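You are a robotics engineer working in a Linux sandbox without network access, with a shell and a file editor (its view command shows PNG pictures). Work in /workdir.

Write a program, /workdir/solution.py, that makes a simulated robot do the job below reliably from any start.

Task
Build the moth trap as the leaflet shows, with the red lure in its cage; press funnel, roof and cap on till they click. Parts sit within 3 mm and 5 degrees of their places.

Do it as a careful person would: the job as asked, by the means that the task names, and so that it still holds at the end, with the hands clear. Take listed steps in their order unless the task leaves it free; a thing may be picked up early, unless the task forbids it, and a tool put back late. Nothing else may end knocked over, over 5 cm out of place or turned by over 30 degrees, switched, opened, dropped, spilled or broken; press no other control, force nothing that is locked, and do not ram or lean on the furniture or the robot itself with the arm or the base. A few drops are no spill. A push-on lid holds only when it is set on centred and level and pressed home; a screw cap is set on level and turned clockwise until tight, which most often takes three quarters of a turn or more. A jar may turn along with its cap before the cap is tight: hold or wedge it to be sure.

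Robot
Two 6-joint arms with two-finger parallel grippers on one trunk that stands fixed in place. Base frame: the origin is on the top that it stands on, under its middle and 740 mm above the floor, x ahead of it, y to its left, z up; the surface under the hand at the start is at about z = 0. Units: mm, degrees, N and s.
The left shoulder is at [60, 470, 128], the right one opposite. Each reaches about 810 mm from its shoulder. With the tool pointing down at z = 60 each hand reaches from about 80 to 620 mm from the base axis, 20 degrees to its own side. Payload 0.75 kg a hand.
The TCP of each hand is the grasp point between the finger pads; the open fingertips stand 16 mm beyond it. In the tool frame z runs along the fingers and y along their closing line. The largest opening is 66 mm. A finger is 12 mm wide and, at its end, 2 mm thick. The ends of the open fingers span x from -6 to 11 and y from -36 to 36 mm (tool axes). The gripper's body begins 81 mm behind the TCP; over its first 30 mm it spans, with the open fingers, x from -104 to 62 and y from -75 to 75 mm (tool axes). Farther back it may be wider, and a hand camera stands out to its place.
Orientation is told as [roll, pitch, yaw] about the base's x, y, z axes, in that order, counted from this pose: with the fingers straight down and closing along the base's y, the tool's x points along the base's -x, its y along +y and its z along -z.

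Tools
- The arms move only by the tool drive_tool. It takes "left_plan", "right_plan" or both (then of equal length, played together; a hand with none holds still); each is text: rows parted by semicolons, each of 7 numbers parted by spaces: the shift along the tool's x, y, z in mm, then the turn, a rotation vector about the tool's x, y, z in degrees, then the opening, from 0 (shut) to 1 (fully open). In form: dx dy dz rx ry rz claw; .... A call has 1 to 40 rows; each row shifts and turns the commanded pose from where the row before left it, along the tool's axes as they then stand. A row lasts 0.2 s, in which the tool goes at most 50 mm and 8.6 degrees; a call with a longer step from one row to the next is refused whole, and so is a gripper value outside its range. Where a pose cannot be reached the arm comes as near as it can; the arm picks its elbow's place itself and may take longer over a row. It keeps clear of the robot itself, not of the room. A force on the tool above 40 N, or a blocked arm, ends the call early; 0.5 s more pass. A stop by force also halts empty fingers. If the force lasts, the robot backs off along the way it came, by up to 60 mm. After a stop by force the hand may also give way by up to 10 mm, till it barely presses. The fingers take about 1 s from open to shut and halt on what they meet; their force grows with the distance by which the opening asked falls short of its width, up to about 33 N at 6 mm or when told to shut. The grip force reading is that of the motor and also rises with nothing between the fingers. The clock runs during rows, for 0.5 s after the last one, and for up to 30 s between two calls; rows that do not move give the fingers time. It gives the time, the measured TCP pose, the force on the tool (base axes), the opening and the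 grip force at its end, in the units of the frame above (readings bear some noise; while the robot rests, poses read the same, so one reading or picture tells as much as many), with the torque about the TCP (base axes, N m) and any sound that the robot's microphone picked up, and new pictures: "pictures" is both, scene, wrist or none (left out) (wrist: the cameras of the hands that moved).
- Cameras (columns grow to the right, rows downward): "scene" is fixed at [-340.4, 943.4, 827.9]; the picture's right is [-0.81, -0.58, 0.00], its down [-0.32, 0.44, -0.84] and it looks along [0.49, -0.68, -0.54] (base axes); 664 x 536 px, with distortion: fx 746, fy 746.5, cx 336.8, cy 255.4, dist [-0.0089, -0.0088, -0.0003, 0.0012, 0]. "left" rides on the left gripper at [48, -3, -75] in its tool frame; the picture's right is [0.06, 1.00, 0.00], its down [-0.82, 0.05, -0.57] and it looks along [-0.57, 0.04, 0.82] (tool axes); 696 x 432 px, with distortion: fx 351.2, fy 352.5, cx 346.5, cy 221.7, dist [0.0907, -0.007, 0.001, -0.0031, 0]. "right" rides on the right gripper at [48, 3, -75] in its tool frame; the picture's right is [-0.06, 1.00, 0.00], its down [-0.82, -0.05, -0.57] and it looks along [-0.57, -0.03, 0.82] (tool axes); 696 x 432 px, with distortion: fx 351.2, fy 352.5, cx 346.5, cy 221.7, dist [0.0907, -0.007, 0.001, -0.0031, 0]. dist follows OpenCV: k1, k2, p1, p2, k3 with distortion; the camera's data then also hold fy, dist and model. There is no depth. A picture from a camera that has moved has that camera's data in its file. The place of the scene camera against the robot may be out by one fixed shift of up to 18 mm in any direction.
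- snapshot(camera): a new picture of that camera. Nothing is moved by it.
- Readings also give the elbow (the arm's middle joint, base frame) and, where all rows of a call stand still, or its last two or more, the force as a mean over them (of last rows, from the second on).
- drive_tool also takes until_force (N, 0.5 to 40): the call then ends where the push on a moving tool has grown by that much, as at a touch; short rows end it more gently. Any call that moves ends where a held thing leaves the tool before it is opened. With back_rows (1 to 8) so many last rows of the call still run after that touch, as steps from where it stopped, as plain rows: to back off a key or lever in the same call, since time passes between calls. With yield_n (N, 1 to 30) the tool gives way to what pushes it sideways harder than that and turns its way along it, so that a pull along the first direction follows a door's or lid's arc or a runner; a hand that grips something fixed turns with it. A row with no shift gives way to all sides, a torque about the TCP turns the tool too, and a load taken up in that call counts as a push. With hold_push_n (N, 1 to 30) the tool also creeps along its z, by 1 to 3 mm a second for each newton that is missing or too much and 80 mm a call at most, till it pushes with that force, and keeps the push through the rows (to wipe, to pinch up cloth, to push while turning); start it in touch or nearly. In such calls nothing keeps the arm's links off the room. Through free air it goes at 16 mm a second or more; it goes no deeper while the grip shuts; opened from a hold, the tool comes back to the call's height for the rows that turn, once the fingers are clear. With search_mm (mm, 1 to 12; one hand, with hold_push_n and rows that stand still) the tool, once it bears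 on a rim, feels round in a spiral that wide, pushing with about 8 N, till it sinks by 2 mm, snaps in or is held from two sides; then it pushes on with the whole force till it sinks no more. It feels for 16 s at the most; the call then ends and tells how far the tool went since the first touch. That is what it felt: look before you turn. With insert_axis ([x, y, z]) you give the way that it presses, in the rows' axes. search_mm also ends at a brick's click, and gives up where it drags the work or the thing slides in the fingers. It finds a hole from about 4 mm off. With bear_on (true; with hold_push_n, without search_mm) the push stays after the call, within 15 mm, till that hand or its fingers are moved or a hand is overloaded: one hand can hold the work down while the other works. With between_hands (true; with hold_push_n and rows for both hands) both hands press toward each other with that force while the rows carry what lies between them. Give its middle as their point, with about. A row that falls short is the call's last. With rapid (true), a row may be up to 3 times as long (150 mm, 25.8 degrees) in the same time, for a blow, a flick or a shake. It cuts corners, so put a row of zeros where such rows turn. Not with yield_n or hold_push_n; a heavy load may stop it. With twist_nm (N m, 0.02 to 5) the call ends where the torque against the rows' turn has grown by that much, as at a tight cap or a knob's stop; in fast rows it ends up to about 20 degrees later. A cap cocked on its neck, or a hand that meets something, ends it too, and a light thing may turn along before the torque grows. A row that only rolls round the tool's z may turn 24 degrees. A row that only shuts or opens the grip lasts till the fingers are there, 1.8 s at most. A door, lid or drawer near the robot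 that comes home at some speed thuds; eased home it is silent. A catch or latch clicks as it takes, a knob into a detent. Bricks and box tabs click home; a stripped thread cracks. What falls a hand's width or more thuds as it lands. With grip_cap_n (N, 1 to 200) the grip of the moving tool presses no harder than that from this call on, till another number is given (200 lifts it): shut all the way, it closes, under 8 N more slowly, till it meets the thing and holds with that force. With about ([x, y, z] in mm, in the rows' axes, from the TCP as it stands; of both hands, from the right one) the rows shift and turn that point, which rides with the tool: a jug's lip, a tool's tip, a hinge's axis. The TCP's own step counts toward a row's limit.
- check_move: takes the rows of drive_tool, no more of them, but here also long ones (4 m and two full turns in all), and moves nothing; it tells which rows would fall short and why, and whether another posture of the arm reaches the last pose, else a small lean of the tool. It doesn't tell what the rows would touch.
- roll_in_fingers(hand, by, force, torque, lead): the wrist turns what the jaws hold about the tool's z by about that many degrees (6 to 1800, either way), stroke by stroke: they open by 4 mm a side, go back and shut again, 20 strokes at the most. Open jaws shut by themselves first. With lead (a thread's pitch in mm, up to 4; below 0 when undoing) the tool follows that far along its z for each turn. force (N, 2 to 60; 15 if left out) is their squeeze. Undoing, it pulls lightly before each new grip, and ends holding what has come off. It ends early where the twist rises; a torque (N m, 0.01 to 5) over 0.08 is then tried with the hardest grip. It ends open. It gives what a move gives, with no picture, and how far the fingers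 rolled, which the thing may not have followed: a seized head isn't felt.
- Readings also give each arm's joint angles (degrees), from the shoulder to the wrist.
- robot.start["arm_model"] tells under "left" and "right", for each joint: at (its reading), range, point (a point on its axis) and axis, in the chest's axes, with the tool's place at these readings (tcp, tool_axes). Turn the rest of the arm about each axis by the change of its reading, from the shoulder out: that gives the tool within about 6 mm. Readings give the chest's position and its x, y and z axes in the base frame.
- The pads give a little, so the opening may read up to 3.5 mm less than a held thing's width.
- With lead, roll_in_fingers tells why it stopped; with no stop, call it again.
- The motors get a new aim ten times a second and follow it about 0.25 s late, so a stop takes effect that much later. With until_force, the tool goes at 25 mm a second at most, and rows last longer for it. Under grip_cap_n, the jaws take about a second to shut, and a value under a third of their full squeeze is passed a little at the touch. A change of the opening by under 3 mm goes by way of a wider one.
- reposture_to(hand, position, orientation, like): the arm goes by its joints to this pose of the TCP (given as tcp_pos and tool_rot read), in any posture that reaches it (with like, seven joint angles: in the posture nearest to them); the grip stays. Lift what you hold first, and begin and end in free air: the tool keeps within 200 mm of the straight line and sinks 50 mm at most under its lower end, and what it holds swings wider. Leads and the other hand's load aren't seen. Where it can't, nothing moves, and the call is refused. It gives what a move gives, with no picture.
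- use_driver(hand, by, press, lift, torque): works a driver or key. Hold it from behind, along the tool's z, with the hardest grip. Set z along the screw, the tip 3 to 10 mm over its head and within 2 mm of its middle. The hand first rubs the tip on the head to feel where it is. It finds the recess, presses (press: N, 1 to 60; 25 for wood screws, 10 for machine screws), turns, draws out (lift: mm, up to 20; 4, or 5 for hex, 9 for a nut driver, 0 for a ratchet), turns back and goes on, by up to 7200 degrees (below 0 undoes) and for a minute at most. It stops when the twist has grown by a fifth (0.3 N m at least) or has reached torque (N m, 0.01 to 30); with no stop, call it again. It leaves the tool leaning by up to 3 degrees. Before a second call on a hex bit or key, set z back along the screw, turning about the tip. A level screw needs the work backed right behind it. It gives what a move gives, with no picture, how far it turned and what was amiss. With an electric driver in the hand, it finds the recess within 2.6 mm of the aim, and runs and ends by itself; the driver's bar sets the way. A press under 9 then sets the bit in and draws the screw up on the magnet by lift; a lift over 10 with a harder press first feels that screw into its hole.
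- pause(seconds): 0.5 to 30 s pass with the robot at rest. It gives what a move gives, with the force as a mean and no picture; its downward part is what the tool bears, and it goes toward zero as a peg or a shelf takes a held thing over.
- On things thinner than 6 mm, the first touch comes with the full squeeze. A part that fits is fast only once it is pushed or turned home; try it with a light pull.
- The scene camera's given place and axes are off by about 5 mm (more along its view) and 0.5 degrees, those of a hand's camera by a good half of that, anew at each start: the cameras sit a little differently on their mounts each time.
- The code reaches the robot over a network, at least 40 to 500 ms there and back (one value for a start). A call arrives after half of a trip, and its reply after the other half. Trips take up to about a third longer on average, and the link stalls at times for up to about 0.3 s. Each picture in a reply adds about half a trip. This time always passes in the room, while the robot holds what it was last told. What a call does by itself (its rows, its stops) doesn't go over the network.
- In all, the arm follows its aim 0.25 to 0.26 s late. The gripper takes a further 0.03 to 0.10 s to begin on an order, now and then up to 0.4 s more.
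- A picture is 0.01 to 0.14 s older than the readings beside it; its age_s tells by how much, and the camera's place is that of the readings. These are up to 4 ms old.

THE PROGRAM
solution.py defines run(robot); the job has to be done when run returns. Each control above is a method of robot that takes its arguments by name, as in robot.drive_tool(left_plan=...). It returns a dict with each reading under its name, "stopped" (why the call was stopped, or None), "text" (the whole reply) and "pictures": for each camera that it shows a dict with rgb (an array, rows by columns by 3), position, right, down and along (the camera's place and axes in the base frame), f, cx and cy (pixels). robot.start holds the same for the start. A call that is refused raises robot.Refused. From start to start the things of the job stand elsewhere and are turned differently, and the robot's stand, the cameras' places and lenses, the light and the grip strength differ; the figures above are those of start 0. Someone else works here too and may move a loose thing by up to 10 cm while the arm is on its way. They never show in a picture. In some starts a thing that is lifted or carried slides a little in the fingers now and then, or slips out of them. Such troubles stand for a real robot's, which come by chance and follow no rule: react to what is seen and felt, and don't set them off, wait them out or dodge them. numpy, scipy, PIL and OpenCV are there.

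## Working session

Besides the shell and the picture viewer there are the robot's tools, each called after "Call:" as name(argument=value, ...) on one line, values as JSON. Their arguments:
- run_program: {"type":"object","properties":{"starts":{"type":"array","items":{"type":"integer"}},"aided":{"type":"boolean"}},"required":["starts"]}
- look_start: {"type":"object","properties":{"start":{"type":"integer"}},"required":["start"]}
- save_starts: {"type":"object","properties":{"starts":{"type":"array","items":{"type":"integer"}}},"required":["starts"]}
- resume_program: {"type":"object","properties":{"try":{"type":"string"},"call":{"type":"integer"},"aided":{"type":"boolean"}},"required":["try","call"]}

Start 0 reads:
time_s: 0.0
left_tcp_pos: [300.3, 187.1, 280.3]
left_tool_rot: [0.6, 0.5, -0.1]
left_ft_force: [-0.3, -0.3, -0.1]
left_moment: [-0.01, -0.02, 0.01]
left_finger_gap: 65.9
left_finger_force: 0.0
left_joint angles: [49.7, 3.8, 0.0, 75.3, 0.0, 101.7, 49.5]
left_elbow: [111.1, 406.9, 422.9]
right_tcp_pos: [268.7, -105.4, 281.6]
right_tool_rot: [-0.8, 0.4, 0.3]
right_ft_force: [-0.1, -0.2, 0.5]
right_moment: [0.0, 0.01, 0.0]
right_finger_gap: 66.1
right_finger_force: 0.0
right_joint angles: [60.2, 14.6, 0.0, 60.3, 0.0, 106.0, 59.9]
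right_elbow: [126.0, -355.1, 401.9]
chest position: [-0.0, 0.0, 128.0]
chest axes: [[1.0, 0.0004, 0.0], [-0.0004, 1.0, 0.0], [0.0, 0.0, 1.0]]
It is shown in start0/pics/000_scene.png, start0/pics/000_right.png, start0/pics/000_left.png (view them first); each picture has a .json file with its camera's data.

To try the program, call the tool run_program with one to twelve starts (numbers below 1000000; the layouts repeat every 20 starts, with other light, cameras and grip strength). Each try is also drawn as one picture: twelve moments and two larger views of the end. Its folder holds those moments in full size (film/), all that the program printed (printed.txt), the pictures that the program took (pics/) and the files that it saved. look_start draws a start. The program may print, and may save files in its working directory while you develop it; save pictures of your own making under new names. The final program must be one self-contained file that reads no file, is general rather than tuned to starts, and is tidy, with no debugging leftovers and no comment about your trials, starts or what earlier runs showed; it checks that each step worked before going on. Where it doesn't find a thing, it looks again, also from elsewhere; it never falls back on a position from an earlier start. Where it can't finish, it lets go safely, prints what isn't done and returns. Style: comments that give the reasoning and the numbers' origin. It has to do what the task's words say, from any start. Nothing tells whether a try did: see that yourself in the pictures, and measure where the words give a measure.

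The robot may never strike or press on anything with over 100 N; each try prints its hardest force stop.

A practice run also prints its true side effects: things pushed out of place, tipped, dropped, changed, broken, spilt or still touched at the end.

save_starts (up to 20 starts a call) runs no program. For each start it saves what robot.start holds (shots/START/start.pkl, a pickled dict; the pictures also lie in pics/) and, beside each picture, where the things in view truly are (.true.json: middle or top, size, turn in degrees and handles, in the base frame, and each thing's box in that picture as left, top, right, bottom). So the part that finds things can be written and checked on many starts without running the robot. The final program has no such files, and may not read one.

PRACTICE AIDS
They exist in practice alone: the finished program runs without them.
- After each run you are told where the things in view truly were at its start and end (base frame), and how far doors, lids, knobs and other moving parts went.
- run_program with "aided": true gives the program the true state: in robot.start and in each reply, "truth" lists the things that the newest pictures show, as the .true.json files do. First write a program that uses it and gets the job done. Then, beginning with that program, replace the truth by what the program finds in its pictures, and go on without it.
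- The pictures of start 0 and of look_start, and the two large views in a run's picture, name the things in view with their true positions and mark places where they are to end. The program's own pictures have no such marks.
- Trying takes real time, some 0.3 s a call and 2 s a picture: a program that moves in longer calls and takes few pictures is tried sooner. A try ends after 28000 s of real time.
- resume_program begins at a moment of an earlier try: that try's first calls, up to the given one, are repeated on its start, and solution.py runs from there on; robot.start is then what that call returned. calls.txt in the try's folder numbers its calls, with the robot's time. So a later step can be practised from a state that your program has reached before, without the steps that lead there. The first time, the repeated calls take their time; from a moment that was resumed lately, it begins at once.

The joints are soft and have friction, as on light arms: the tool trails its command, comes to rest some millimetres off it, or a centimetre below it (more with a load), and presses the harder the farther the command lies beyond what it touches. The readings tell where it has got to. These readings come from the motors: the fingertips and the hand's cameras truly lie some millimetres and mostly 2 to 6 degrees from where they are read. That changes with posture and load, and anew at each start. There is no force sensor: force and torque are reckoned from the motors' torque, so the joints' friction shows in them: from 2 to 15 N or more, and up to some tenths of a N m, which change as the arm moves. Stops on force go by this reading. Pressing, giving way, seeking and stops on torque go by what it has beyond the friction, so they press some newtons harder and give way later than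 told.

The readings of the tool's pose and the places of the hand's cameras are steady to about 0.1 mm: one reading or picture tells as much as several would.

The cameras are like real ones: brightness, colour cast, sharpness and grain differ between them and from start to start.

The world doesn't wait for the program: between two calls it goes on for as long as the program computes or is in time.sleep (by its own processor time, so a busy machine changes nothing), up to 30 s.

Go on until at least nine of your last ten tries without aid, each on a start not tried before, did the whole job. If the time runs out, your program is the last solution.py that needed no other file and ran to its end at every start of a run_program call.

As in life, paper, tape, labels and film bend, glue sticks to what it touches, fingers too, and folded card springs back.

```bash
cd /workdir; ls -laR . | head -50; cat start0/pics/*.json; nproc; free -g; python3 -V; pip list 2>/dev/null
```

```text
.:
total 16
drwxr-xr-x  4 agent agent 4096 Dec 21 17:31 .
drwxr-xr-x 22 root  root  4096 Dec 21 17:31 ..
drwxr-xr-x  2 agent agent 4096 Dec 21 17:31 pics
drwxr-xr-x  3 agent agent 4096 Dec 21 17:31 start0

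./pics:
total 8
drwxr-xr-x 2 agent agent 4096 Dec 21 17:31 .
drwxr-xr-x 4 agent agent 4096 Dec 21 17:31 ..

./start0:
total 12
drwxr-xr-x 3 agent agent 4096 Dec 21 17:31 .
drwxr-xr-x 4 agent agent 4096 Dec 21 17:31 ..
drwxr-xr-x 2 agent agent 4096 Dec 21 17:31 pics

./start0/pics:
total 1140
drwxr-xr-x 2 agent agent   4096 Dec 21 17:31 .
drwxr-xr-x 3 agent agent   4096 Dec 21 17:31 ..
-rw-r--r-- 1 agent agent    272 Jan  1  1970 000_left.json
-rw-r--r-- 1 agent agent 337389 Jan  1  1970 000_left.png
-rw-r--r-- 1 agent agent    274 Jan  1  1970 000_right.json
-rw-r--r-- 1 agent agent 312680 Jan  1  1970 000_right.png
-rw-r--r-- 1 agent agent    277 Jan  1  1970 000_scene.json
-rw-r--r-- 1 agent agent 487456 Jan  1  1970 000_scene.png
{"position": [252.9, 184.4, 355.8], "right": [-0.0587, 0.9982, 0.0113], "down": [0.8213, 0.0418, 0.5691], "along": [0.5676, 0.0426, -0.8223], "f": 351.2, "cx": 346.5, "cy": 221.7, "fy": 352.5, "dist": [0.0907, -0.007, 0.001, -0.0031, 0], "model": "radial", "age_s": 0.142}{"position": [222.0, -100.7, 357.1], "right": [0.0539, 0.9984, -0.0143], "down": [0.821, -0.0361, 0.5698], "along": [0.5684, -0.0424, -0.8217], "f": 351.2, "cx": 346.5, "cy": 221.7, "fy": 352.5, "dist": [0.0907, -0.007, 0.001, -0.0031, 0], "model": "radial", "age_s": 0.136}{"position": [-340.4, 943.4, 827.9], "right": [-0.8123, -0.5832, 0.0], "down": [-0.3172, 0.4418, -0.8391], "along": [0.4894, -0.6816, -0.5439], "f": 746.0, "cx": 336.8, "cy": 255.4, "fy": 746.5, "dist": [-0.0089, -0.0088, -0.0003, 0.0012, 0], "model": "radial", "age_s": 0.129}2
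               total        used        free      shared  buff/cache   available
Mem:               3           0           3           0           0           3
Swap:              0           0           0
Python 3.13.15
```

View /workdir/start0/pics/000_scene.png

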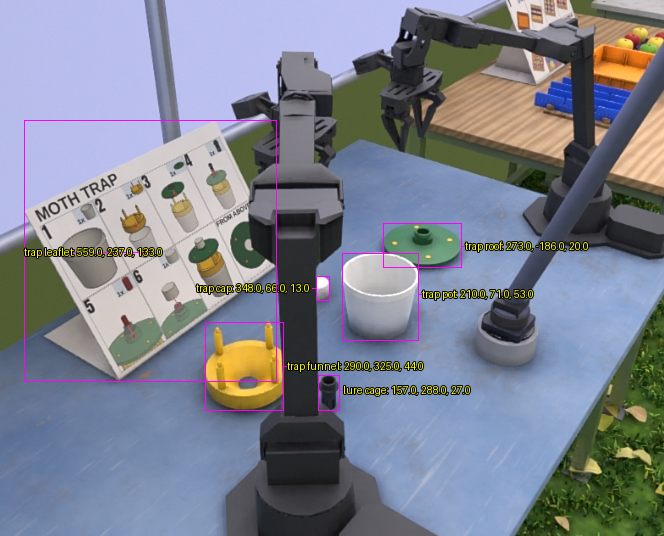

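View /workdir/start0/pics/000_right.png

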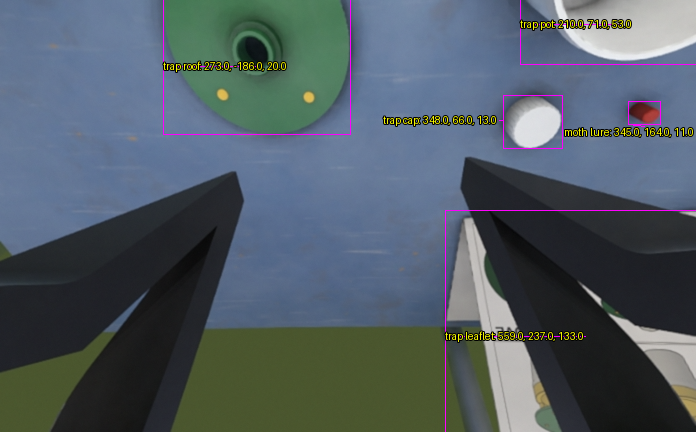

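View /workdir/start0/pics/000_left.png

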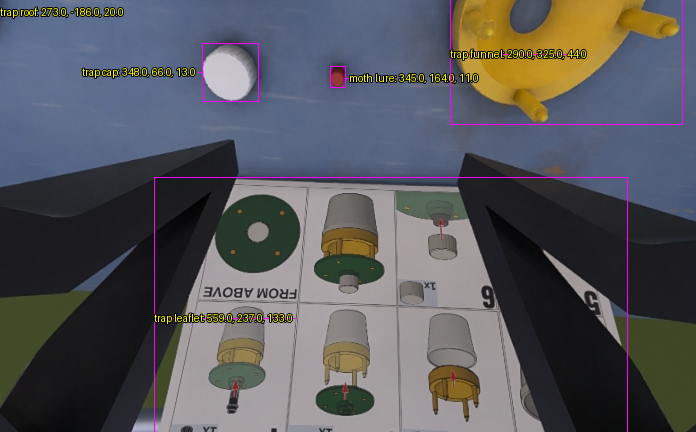

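Call:
save_starts(starts=[0,1,2,3,4,5,6,7,8,9,10,11,12,13,14,15,16,17,18,19])

```text
shots/0: start.pkl, pics/000_scene.true.json, pics/000_right.true.json, pics/000_left.true.json
shots/1: start.pkl, pics/000_scene.true.json, pics/000_right.true.json, pics/000_left.true.json
shots/2: start.pkl, pics/000_scene.true.json, pics/000_right.true.json, pics/000_left.true.json
shots/3: start.pkl, pics/000_scene.true.json, pics/000_right.true.json, pics/000_left.true.json
shots/4: start.pkl, pics/000_scene.true.json, pics/000_right.true.json, pics/000_left.true.json
shots/5: start.pkl, pics/000_scene.true.json, pics/000_right.true.json, pics/000_left.true.json
shots/6: start.pkl, pics/000_scene.true.json, pics/000_right.true.json, pics/000_left.true.json
shots/7: start.pkl, pics/000_scene.true.json, pics/000_right.true.json, pics/000_left.true.json
shots/8: start.pkl, pics/000_scene.true.json, pics/000_right.true.json, pics/000_left.true.json
shots/9: start.pkl, pics/000_scene.true.json, pics/000_right.true.json, pics/000_left.true.json
shots/10: start.pkl, pics/000_scene.true.json, pics/000_right.true.json, pics/000_left.true.json
shots/11: start.pkl, pics/000_scene.true.json, pics/000_right.true.json, pics/000_left.true.json
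shots/12: start.pkl, pics/000_scene.true.json, pics/000_right.true.json, pics/000_left.true.json
shots/13: start.pkl, pics/000_scene.true.json, pics/000_right.true.json, pics/000_left.true.json
shots/14: start.pkl, pics/000_scene.true.json, pics/000_right.true.json, pics/000_left.true.json
shots/15: start.pkl, pics/000_scene.true.json, pics/000_right.true.json, pics/000_left.true.json
shots/16: start.pkl, pics/000_scene.true.json, pics/000_right.true.json, pics/000_left.true.json
shots/17: start.pkl, pics/000_scene.true.json, pics/000_right.true.json, pics/000_left.true.json
shots/18: start.pkl, pics/000_scene.true.json, pics/000_right.true.json, pics/000_left.true.json
shots/19: start.pkl, pics/000_scene.true.json, pics/000_right.true.json, pics/000_left.true.json
```

Call:
look_start(start=1)

```text
time_s: 0.0
left_tcp_pos: [318.1, 152.2, 248.8]
left_tool_rot: [0.6, 0.5, -0.3]
left_ft_force: [0.5, 1.3, 0.0]
left_moment: [-0.02, 0.02, -0.01]
left_finger_gap: 66.2
left_finger_force: 0.1
left_joint angles: [50.9, 10.8, 0.0, 72.1, 0.0, 98.0, 50.5]
left_elbow: [131.9, 381.4, 415.7]
right_tcp_pos: [331.8, -119.7, 249.0]
right_tool_rot: [-0.7, 0.6, 0.3]
right_ft_force: [-0.7, -0.5, -0.1]
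right_moment: [-0.03, -0.01, -0.03]
right_finger_gap: 66.1
right_finger_force: 0.0
right_joint angles: [52.2, 18.5, 0.0, 60.9, 0.1, 101.5, 51.8]
right_elbow: [156.0, -350.1, 392.9]
chest position: [-0.1, 0.1, 128.0]
chest axes: [[1.0, 0.0004, 0.0], [-0.0004, 1.0, 0.0], [0.0, 0.0, 1.0]]
pictures: runs/002_start1/pics/000_scene.png, runs/002_start1/pics/000_right.png, runs/002_start1/pics/000_left.png
```

```bash
cd /workdir; ls shots/0 shots/0/pics; cat shots/0/pics/*.true.json; python3 -c "
import pickle
d=pickle.load(open('shots/0/start.pkl','rb'))
for k,v in d.items():
    if k=='pictures':
        for c,p in v.items(): print(c,{a:(b if a!='rgb' else b.shape) for a,b in p.items()})
    else: print(k,':',v)
"; python3 -c "import cv2,scipy,numpy,PIL;print(cv2.__version__,scipy.__version__,numpy.__version__,PIL.__version__)"; python3 -c "import matplotlib; print(matplotlib.__version__)"
```

```text
shots/0:
pics
start.pkl

shots/0/pics:
000_left.json
000_left.png
000_left.true.json
000_right.json
000_right.png
000_right.true.json
000_scene.json
000_scene.png
000_scene.true.json
{"time_s": 0.0, "things": [{"name": "trap pot", "centre": [210.0, 71.0, 53.0], "size": [130.0, 130.0, 105.0], "yaw": -122.0, "tilt": 0, "foot_top_z": [0.0, 105.0]}, {"name": "lure cage", "centre": [157.0, 288.0, 27.0], "size": [31.0, 31.0, 53.0], "yaw": 98.0, "tilt": 0, "foot_top_z": [0.0, 53.0]}, {"name": "moth lure", "centre": [345.0, 164.0, 11.0], "size": [13.0, 13.0, 22.0], "yaw": 8.0, "tilt": 0, "foot_top_z": [0.0, 22.0], "box": [330, 66, 345, 87]}, {"name": "trap funnel", "centre": [290.0, 325.0, 44.0], "size": [130.0, 130.0, 87.0], "yaw": 136.0, "tilt": 0, "foot_top_z": [0.0, 87.0], "box": [450, -13, 682, 124]}, {"name": "trap roof", "centre": [273.0, -186.0, 20.0], "size": [156.0, 156.0,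 40.0], "yaw": 178.0, "tilt": 0, "foot_top_z": [0.0, 40.0], "box": [-39, -19, -8, 43]}, {"name": "trap cap", "centre": [348.0, 66.0, 13.0], "size": [42.0, 42.0, 26.0], "yaw": -53.0, "tilt": 0, "foot_top_z": [0.0, 27.0], "box": [202, 43, 258, 101]}, {"name": "trap leaflet", "centre": [559.0, 237.0, 133.0], "size": [420.0, 193.0, 265.0], "yaw": -89.0, "tilt": 0, "foot_top_z": [0.0, 265.0], "box": [154, 177, 627, 454]}]}{"time_s": 0.0, "things": [{"name": "trap pot", "centre": [210.0, 71.0, 53.0], "size": [130.0, 130.0, 105.0], "yaw": -122.0, "tilt": 0, "foot_top_z": [0.0, 105.0], "box": [520, -16, 725, 64]}, {"name": "lure cage", "centre": [157.0, 288.0, 27.0], "size": [31.0, 31.0, 53.0], "yaw": 98.0, "tilt": 0, "foot_top_z": [0.0, 53.0]}, {"name": "moth lure", "centre": [345.0, 164.0, 11.0], "size": [13.0, 13.0, 22.0], "yaw": 8.0, "tilt": 0, "foot_top_z": [0.0, 22.0], "box": [628, 101, 660, 124]}, {"name": "trap funnel", "centre": [290.0, 325.0, 44.0], "size": [130.0, 130.0, 87.0], "yaw": 136.0, "tilt": 0, "foot_top_z": [0.0, 87.0]}, {"name": "trap roof", "centre": [273.0, -186.0, 20.0], "size": [156.0, 156.0, 40.0], "yaw": 178.0, "tilt": 0, "foot_top_z": [0.0, 40.0], "box": [163, -6, 350, 134]}, {"name": "trap cap", "centre": [348.0, 66.0, 13.0], "size": [42.0, 42.0, 26.0], "yaw": -53.0, "tilt": 0, "foot_top_z": [0.0, 27.0], "box": [503, 95, 562, 148]}, {"name": "trap leaflet", "centre": [559.0, 237.0, 133.0], "size": [420.0, 193.0, 265.0], "yaw": -89.0, "tilt": 0, "foot_top_z": [0.0, 265.0], "box": [445, 210, 726, 461]}]}{"time_s": 0.0, "things": [{"name": "trap pot", "centre": [210.0, 71.0, 53.0], "size": [130.0, 130.0, 105.0], "yaw": -122.0, "tilt": 0, "foot_top_z": [0.0, 105.0], "box": [342, 253, 418, 340]}, {"name": "lure cage", "centre": [157.0, 288.0, 27.0], "size":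 [31.0, 31.0, 53.0], "yaw": 98.0, "tilt": 0, "foot_top_z": [0.0, 53.0], "box": [318, 375, 339, 410]}, {"name": "moth lure", "centre": [345.0, 164.0, 11.0], "size": [13.0, 13.0, 22.0], "yaw": 8.0, "tilt": 0, "foot_top_z": [0.0, 22.0]}, {"name": "trap funnel", "centre": [290.0, 325.0, 44.0], "size": [130.0, 130.0, 87.0], "yaw": 136.0, "tilt": 0, "foot_top_z": [0.0, 87.0], "box": [205, 322, 283, 410]}, {"name": "trap roof", "centre": [273.0, -186.0, 20.0], "size": [156.0, 156.0, 40.0], "yaw": 178.0, "tilt": 0, "foot_top_z": [0.0, 40.0], "box": [383, 223, 461, 267]}, {"name": "trap cap", "centre": [348.0, 66.0, 13.0], "size": [42.0, 42.0, 26.0], "yaw": -53.0, "tilt": 0, "foot_top_z": [0.0, 27.0], "box": [316, 276, 329, 300]}, {"name": "trap leaflet", "centre": [559.0, 237.0, 133.0], "size": [420.0, 193.0, 265.0], "yaw": -89.0, "tilt": 0, "foot_top_z": [0.0, 265.0], "box": [24, 120, 276, 381]}]}stopped : None
text : time_s: 0.0
left_tcp_pos: [300.3, 187.1, 280.3]
left_tool_rot: [0.6, 0.5, -0.1]
left_ft_force: [-0.3, -0.3, -0.1]
left_moment: [-0.01, -0.02, 0.01]
left_finger_gap: 65.9
left_finger_force: 0.0
left_joint angles: [49.7, 3.8, 0.0, 75.3, 0.0, 101.7, 49.5]
left_elbow: [111.1, 406.9, 422.9]
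right_tcp_pos: [268.7, -105.4, 281.6]
right_tool_rot: [-0.8, 0.4, 0.3]
right_ft_force: [-0.1, -0.2, 0.5]
right_moment: [0.0, 0.01, 0.0]
right_finger_gap: 66.1
right_finger_force: 0.0
right_joint angles: [60.2, 14.6, 0.0, 60.3, 0.0, 106.0, 59.9]
right_elbow: [126.0, -355.1, 401.9]
chest position: [-0.0, 0.0, 128.0]
chest axes: [[1.0, 0.0004, 0.0], [-0.0004, 1.0, 0.0], [0.0, 0.0, 1.0]]
time_s : 0.0
left_tcp_pos : [300.3, 187.1, 280.3]
left_tool_rot : [0.6, 0.5, -0.1]
left_ft_force : [-0.3, -0.3, -0.1]
left_moment : [-0.01, -0.02, 0.01]
left_finger_gap : 65.9
left_finger_force : 0.0
left_joint angles : [49.7, 3.8, 0.0, 75.3, 0.0, 101.7, 49.5]
left_elbow : [111.1, 406.9, 422.9]
right_tcp_pos : [268.7, -105.4, 281.6]
right_tool_rot : [-0.8, 0.4, 0.3]
right_ft_force : [-0.1, -0.2, 0.5]
right_moment : [0.0, 0.01, 0.0]
right_finger_gap : 66.1
right_finger_force : 0.0
right_joint angles : [60.2, 14.6, 0.0, 60.3, 0.0, 106.0, 59.9]
right_elbow : [126.0, -355.1, 401.9]
chest position : [-0.0, 0.0, 128.0]
chest axes : [[1.0, 0.0004, 0.0], [-0.0004, 1.0, 0.0], [0.0, 0.0, 1.0]]
scene {'position': array([-340.4,  943.4,  827.9]), 'right': array([-0.8123, -0.5832,  0.    ]), 'down': array([-0.3172,  0.4418, -0.8391]), 'along': array([ 0.4894, -0.6816, -0.5439]), 'f': 746.0, 'cx': 336.8, 'cy': 255.4, 'fy': 746.5, 'dist': array([-0.0089, -0.0088, -0.0003,  0.0012,  0.    ]), 'model': 'radial', 'age_s': 0.129, 'rgb': (536, 664, 3)}
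right {'position': array([ 222. , -100.7,  357.1]), 'right': array([ 0.0539,  0.9984, -0.0143]), 'down': array([ 0.821 , -0.0361,  0.5698]), 'along': array([ 0.5684, -0.0424, -0.8217]), 'f': 351.2, 'cx': 346.5, 'cy': 221.7, 'fy': 352.5, 'dist': array([ 0.0907, -0.007 ,  0.001 , -0.0031,  0.    ]), 'model': 'radial', 'age_s': 0.136, 'rgb': (432, 696, 3)}
left {'position': array([252.9, 184.4, 355.8]), 'right': array([-0.0587,  0.9982,  0.0113]), 'down': array([0.8213, 0.0418, 0.5691]), 'along': array([ 0.5676,  0.0426, -0.8223]), 'f': 351.2, 'cx': 346.5, 'cy': 221.7, 'fy': 352.5, 'dist': array([ 0.0907, -0.007 ,  0.001 , -0.0031,  0.    ]), 'model': 'radial', 'age_s': 0.142, 'rgb': (432, 696, 3)}
arm_model : {'left': {'at': [49.65, 3.84, 0.0, 75.29, 0.01, 101.71, 49.52], 'range': [[-175.0, 175.0], [-104.0, 70.0], [0.0, 0.0], [2.0, 178.0], [-175.0, 175.0], [-105.0, 126.0], [-175.0, 175.0]], 'point': [[60.0, 470.0, -48.0], [60.0, 470.0, 0.0], [60.0, 470.0, 0.0], [111.5, 409.4, 295.4], [238.6, 259.7, 333.1], [302.2, 184.9, 352.0], [301.2, 186.0, 247.2]], 'axis': [[0.0, 0.0, -1.0], [0.7621, 0.6474, 0.0], [0.0, 0.0, 0.0], [0.7621, 0.6474, 0.0], [-0.6358, 0.7485, -0.1886], [0.7621, 0.6474, -0.0001], [0.0096, -0.0111, 0.9999]], 'slides': [False, False, False, False, False, False, False], 'tcp': [300.4, 187.1, 152.2], 'tool_axes': [[-1.0, 0.0014, 0.0088], [0.0015, 0.9999, 0.0111], [-0.0088, 0.0111, -0.9999]]}, 'right': {'at': [60.2, 14.63, 0.0, 60.28, 0.03, 106.02, 59.86], 'range': [[-175.0, 175.0], [-104.0, 70.0], [0.0, 0.0], [2.0, 178.0], [-175.0, 175.0], [-105.0, 126.0], [-175.0, 175.0]], 'point': [[60.0, -470.0, -48.0], [60.0, -470.0, 0.0], [60.0, -470.0, 0.0], [126.3, -354.3, 275.3], [222.3, -186.7, 327.4], [270.3, -102.9, 353.4], [269.4, -104.4, 248.7]], 'axis': [[0.0, 0.0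, 1.0], [-0.8677, 0.497, 0.0], [0.0, 0.0, 0.0], [-0.8677, 0.497, 0.0], [0.4799, 0.8378, 0.2604], [-0.8678, 0.4969, 0.0005], [-0.0085, -0.0138, -0.9999]], 'slides': [False, False, False, False, False, False, False], 'tcp': [268.6, -105.7, 153.7], 'tool_axes': [[-1.0, -0.0053, 0.0078], [-0.0054, 0.9999, -0.0138], [-0.0077, -0.0138, -0.9999]]}}
4.12.0 1.16.1 2.3.5 12.3.0Traceback (most recent call last):
  File "<string>", line 1, in <module>
    import matplotlib; print(matplotlib.__version__)
    ^^^^^^^^^^^^^^^^^
ModuleNotFoundError: No module named 'matplotlib'
```

View /workdir/runs/002_start1/pics/000_scene.png

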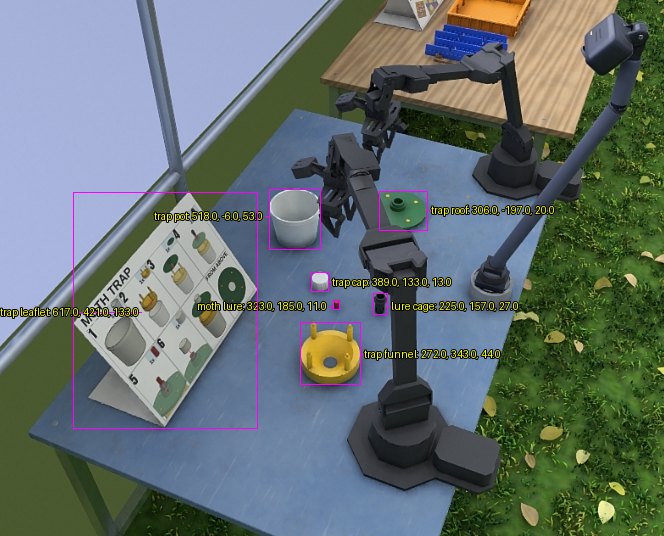

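```bash
cd /workdir; mkdir -p dev/v; cat > dev/sheet.py <<'E'
import pickle, json, numpy as np, cv2
for cam in ['scene','left','right']:
    ims=[]
    for s in range(20):
        d=pickle.load(open(f'shots/{s}/start.pkl','rb'))
        im=d['pictures'][cam]['rgb'][:,:,::-1].copy()
        cv2.putText(im,str(s),(10,40),0,1.3,(0,0,255),3)
        ims.append(cv2.resize(im,(498,402) if cam=='scene' else (464,288),interpolation=cv2.INTER_AREA))
    rows=[np.hstack(ims[i:i+4]) for i in range(0,20,4)]
    cv2.imwrite(f'dev/v/sheet_{cam}.png',np.vstack(rows))
for s in range(20):
    T={}
    for cam in ['scene','left','right']:
        for t in json.load(open(f'shots/{s}/pics/000_{cam}.true.json'))['things']:
            T[t['name']]=t
    d=pickle.load(open(f'shots/{s}/start.pkl','rb'))
    print(s,' | '.join(f"{k.split()[-1]} {t['centre'][0]:.0f},{t['centre'][1]:.0f} y{t['yaw']:.0f}" for k,t in T.items()))
    print('     ',[t['size'] for t in T.values()], d['pictures']['scene']['position'], d['pictures']['scene']['rgb'].shape,d['pictures']['left']['rgb'].shape,d['pictures']['left']['f'],d['left_tcp_pos'],d['right_tcp_pos'])
E
python3 dev/sheet.py
```

```text
0 pot 210,71 y-122 | cage 157,288 y98 | lure 345,164 y8 | funnel 290,325 y136 | roof 273,-186 y178 | cap 348,66 y-53 | leaflet 559,237 y-89
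      [[130.0, 130.0, 105.0], [31.0, 31.0, 53.0], [13.0, 13.0, 22.0], [130.0, 130.0, 87.0], [156.0, 156.0, 40.0], [42.0, 42.0, 26.0], [420.0, 193.0, 265.0]] [-340.4  943.4  827.9] (536, 664, 3) (432, 696, 3) 351.2 [300.3, 187.1, 280.3] [268.7, -105.4, 281.6]
1 pot 518,-6 y-81 | cage 225,157 y-89 | lure 323,185 y-119 | funnel 272,343 y-162 | roof 306,-197 y4 | cap 389,133 y-95 | leaflet 617,421 y-90
      [[130.0, 130.0, 105.0], [31.0, 31.0, 53.0], [13.0, 13.0, 22.0], [130.0, 130.0, 87.0], [156.0, 156.0, 40.0], [42.0, 42.0, 26.0], [420.0, 193.0, 265.0]] [-138.6 1283.1 1335.2] (536, 664, 3) (432, 696, 3) 351.2 [318.1, 152.2, 248.8] [331.8, -119.7, 249.0]
2 pot 421,93 y33 | cage 413,-72 y-41 | lure 296,67 y29 | funnel 327,374 y115 | roof 199,-170 y-24 | cap 232,114 y112 | leaflet 633,366 y-92
      [[130.0, 130.0, 105.0], [31.0, 31.0, 53.0], [13.0, 13.0, 22.0], [130.0, 130.0, 87.0], [156.0, 156.0, 40.0], [42.0, 42.0, 26.0], [420.0, 193.0, 265.0]] [159.7 862.7 788.1] (536, 664, 3) (432, 696, 3) 351.2 [304.7, 179.6, 294.1] [274.0, -90.4, 274.6]
3 pot 103,143 y-11 | cage 377,104 y26 | lure 351,-56 y-100 | funnel 323,359 y-77 | roof 393,-280 y132 | cap 278,2 y-3 | leaflet 598,362 y-92
      [[130.0, 130.0, 105.0], [31.0, 31.0, 53.0], [13.0, 13.0, 22.0], [130.0, 130.0, 87.0], [156.0, 156.0, 40.0], [42.0, 42.0, 26.0], [420.0, 193.0, 265.0]] [-638.7  926.6  858. ] (536, 664, 3) (432, 696, 3) 351.2 [339.5, 95.2, 248.2] [327.8, -129.3, 248.8]
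4 pot 159,134 y8 | cage 221,-49 y-54 | lure 376,37 y-32 | funnel 237,340 y120 | roof 310,-203 y144 | cap 309,172 y-166 | leaflet 551,349 y-88
      [[130.0, 130.0, 105.0], [31.0, 31.0, 53.0], [13.0, 13.0, 22.0], [130.0, 130.0, 87.0], [156.0, 156.0, 40.0], [42.0, 42.0, 26.0], [420.0, 193.0, 265.0]] [-184.8  550.3  931.4] (536, 664, 3) (432, 696, 3) 351.2 [320.8, 146.9, 249.5] [341.3, -91.3, 248.2]
5 pot 194,127 y70 | cage 432,-29 y-79 | lure 314,143 y113 | funnel 259,355 y166 | roof 321,-245 y94 | cap 73,-84 y130 | leaflet 513,324 y-96
      [[130.0, 130.0, 105.0], [31.0, 31.0, 53.0], [13.0, 13.0, 22.0], [130.0, 130.0, 87.0], [156.0, 156.0, 40.0], [42.0, 42.0, 26.0], [420.0, 193.0, 265.0]] [-324.1 -548.6  637.1] (536, 664, 3) (432, 696, 3) 351.2 [348.2, 230.4, 249.6] [349.1, -57.9, 248.5]
6 pot 349,143 y-110 | cage 198,143 y45 | lure 16,117 y51 | funnel 272,391 y127 | roof 259,-247 y-27 | cap 205,-32 y-6 | leaflet 567,374 y-90
      [[130.0, 130.0, 105.0], [31.0, 31.0, 53.0], [13.0, 13.0, 22.0], [130.0, 130.0, 87.0], [156.0, 156.0, 40.0], [42.0, 42.0, 26.0], [420.0, 193.0, 265.0]] [-697.4 -942.3 1380.5] (536, 664, 3) (432, 696, 3) 351.2 [344.4, 235.6, 249.7] [348.3, -56.4, 248.8]
7 pot 345,126 y100 | cage 281,-82 y-41 | lure 173,120 y-80 | funnel 376,349 y-114 | roof 428,-105 y-129 | cap 490,113 y178 | leaflet 624,420 y-88
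      [[130.0, 130.0, 105.0], [31.0, 31.0, 53.0], [13.0, 13.0, 22.0], [130.0, 130.0, 87.0], [156.0, 156.0, 40.0], [42.0, 42.0, 26.0], [420.0, 193.0, 265.0]] [-308.4 1155.  1483.9] (536, 664, 3) (432, 696, 3) 351.2 [306.3, 175.6, 249.5] [286.9, -32.6, 248.2]
8 pot 157,47 y106 | cage 111,-193 y136 | lure 386,93 y-18 | funnel 219,245 y-69 | roof 303,-225 y-103 | cap 286,22 y99 | leaflet 546,188 y-86
      [[130.0, 130.0, 105.0], [31.0, 31.0, 53.0], [13.0, 13.0, 22.0], [130.0, 130.0, 87.0], [156.0, 156.0, 40.0], [42.0, 42.0, 26.0], [420.0, 193.0, 265.0]] [-562.   873.8 1351.5] (536, 664, 3) (432, 696, 3) 351.2 [263.1, 119.1, 288.0] [333.0, -118.0, 271.5]
9 pot 405,82 y-109 | cage 175,-187 y36 | lure 272,33 y-96 | funnel 297,339 y2 | roof 466,-220 y-77 | cap 379,-47 y101 | leaflet 609,316 y-88
      [[130.0, 130.0, 105.0], [31.0, 31.0, 53.0], [13.0, 13.0, 22.0], [130.0, 130.0, 87.0], [156.0, 156.0, 40.0], [42.0, 42.0, 26.0], [420.0, 193.0, 265.0]] [-307.7  611.9  663.2] (536, 664, 3) (432, 696, 3) 351.2 [325.5, 136.6, 248.9] [319.8, -148.1, 249.8]
10 pot 193,132 y84 | cage 143,7 y-148 | lure 151,232 y0 | funnel 3,261 y-100 | roof 125,-169 y-124 | cap 316,92 y-30 | leaflet 453,400 y-88
      [[130.0, 130.0, 105.0], [31.0, 31.0, 53.0], [13.0, 13.0, 22.0], [130.0, 130.0, 87.0], [156.0, 156.0, 40.0], [42.0, 42.0, 26.0], [420.0, 193.0, 265.0]] [-273.2 -460.6  988.9] (536, 664, 3) (432, 696, 3) 351.2 [314.0, 431.3, 296.8] [300.5, -469.9, 325.0]
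11 pot 204,45 y180 | cage 287,-85 y-91 | lure 162,188 y-169 | funnel 175,284 y85 | roof 161,-214 y-166 | cap 403,11 y-79 | leaflet 550,287 y-92
      [[130.0, 130.0, 105.0], [31.0, 31.0, 53.0], [13.0, 13.0, 22.0], [130.0, 130.0, 87.0], [156.0, 156.0, 40.0], [42.0, 42.0, 26.0], [420.0, 193.0, 265.0]] [-191.1 -619.2  688.5] (536, 664, 3) (432, 696, 3) 351.2 [315.0, 158.7, 249.8] [344.9, -76.2, 247.9]
12 pot 368,396 y-60 | cage 265,201 y148 | lure 275,-13 y49 | funnel 81,248 y109 | roof 484,-55 y123 | cap 180,106 y174 | leaflet 600,392 y-91
      [[130.0, 130.0, 105.0], [31.0, 31.0, 53.0], [13.0, 13.0, 22.0], [130.0, 130.0, 87.0], [156.0, 156.0, 40.0], [42.0, 42.0, 26.0], [420.0, 193.0, 265.0]] [-219.9 -513.7  866.5] (536, 664, 3) (432, 696, 3) 351.2 [324.0, 402.2, 311.7] [300.7, -469.7, 325.4]
13 pot 318,-2 y59 | cage 133,53 y-137 | lure 109,-44 y82 | funnel -53,182 y8 | roof 39,-181 y-118 | cap 226,-242 y33 | leaflet 329,379 y-93
      [[130.0, 130.0, 105.0], [31.0, 31.0, 53.0], [13.0, 13.0, 22.0], [130.0, 130.0, 87.0], [156.0, 156.0, 40.0], [42.0, 42.0, 26.0], [420.0, 193.0, 265.0]] [-317.1 -461.7  731.3] (536, 664, 3) (432, 696, 3) 351.2 [347.0, 63.1, 247.9] [289.6, -202.5, 311.1]
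14 pot 213,-8 y-167 | cage 207,105 y-20 | lure 430,189 y-90 | funnel 254,293 y-69 | roof 412,-234 y135 | cap 392,-77 y143
      [[130.0, 130.0, 105.0], [31.0, 31.0, 53.0], [13.0, 13.0, 22.0], [130.0, 130.0, 87.0], [156.0, 156.0, 40.0], [42.0, 42.0, 26.0]] [-312.1  612.6 1277.7] (536, 664, 3) (432, 696, 3) 351.2 [277.2, 78.4, 285.7] [326.8, -133.3, 249.0]
15 pot 190,51 y102 | cage 376,24 y104 | lure 211,195 y-57 | funnel 334,350 y50 | roof 239,-159 y-127 | cap 412,92 y134 | leaflet 561,327 y-89
      [[130.0, 130.0, 105.0], [31.0, 31.0, 53.0], [13.0, 13.0, 22.0], [130.0, 130.0, 87.0], [156.0, 156.0, 40.0], [42.0, 42.0, 26.0], [420.0, 193.0, 265.0]] [-310.3 -485.9  668.3] (536, 664, 3) (432, 696, 3) 351.2 [301.7, 184.1, 276.7] [344.2, -78.6, 248.2]
16 pot 408,75 y-97 | cage 226,118 y-87 | lure 263,52 y91 | funnel 300,385 y143 | roof 302,-245 y-55 | cap 472,-143 y-73 | leaflet 650,322 y-87
      [[130.0, 130.0, 105.0], [31.0, 31.0, 53.0], [13.0, 13.0, 22.0], [130.0, 130.0, 87.0], [156.0, 156.0, 40.0], [42.0, 42.0, 26.0], [420.0, 193.0, 265.0]] [-457.7  743.4  999.1] (536, 664, 3) (432, 696, 3) 351.2 [317.4, 154.0, 249.3] [310.9, -167.0, 249.7]
17 pot 149,60 y-176 | cage 271,-23 y166 | lure 255,254 y103 | funnel 139,253 y116 | roof 41,-272 y-138 | cap 241,-94 y70 | leaflet 395,308 y-94
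      [[130.0, 130.0, 105.0], [31.0, 31.0, 53.0], [13.0, 13.0, 22.0], [130.0, 130.0, 87.0], [156.0, 156.0, 40.0], [42.0, 42.0, 26.0], [420.0, 193.0, 265.0]] [-527.6  790.8 1069.1] (536, 664, 3) (432, 696, 3) 351.2 [306.7, 175.8, 249.7] [344.8, -73.8, 247.9]
18 pot 286,30 y7 | cage 96,273 y-82 | lure 126,348 y72 | funnel 308,298 y-150 | roof 260,-232 y-40 | cap 227,158 y31 | leaflet 553,322 y-91
      [[130.0, 130.0, 105.0], [31.0, 31.0, 53.0], [13.0, 13.0, 22.0], [130.0, 130.0, 87.0], [156.0, 156.0, 40.0], [42.0, 42.0, 26.0], [420.0, 193.0, 265.0]] [-247.6 -380.8  938.1] (536, 664, 3) (432, 696, 3) 351.2 [389.9, 315.3, 249.6] [344.2, -78.4, 248.5]
19 pot 327,105 y-1 | cage 267,-13 y-159 | lure 283,-61 y58 | funnel 342,357 y48 | roof 500,-311 y-85 | cap 183,-119 y-76 | leaflet 600,301 y-94
      [[130.0, 130.0, 105.0], [31.0, 31.0, 53.0], [13.0, 13.0, 22.0], [130.0, 130.0, 87.0], [156.0, 156.0, 40.0], [42.0, 42.0, 26.0], [420.0, 193.0, 265.0]] [ -855.1 -1256.8  1572.4] (536, 664, 3) (432, 696, 3) 351.2 [340.9, 90.8, 248.6] [345.8, -233.9, 249.6]
```

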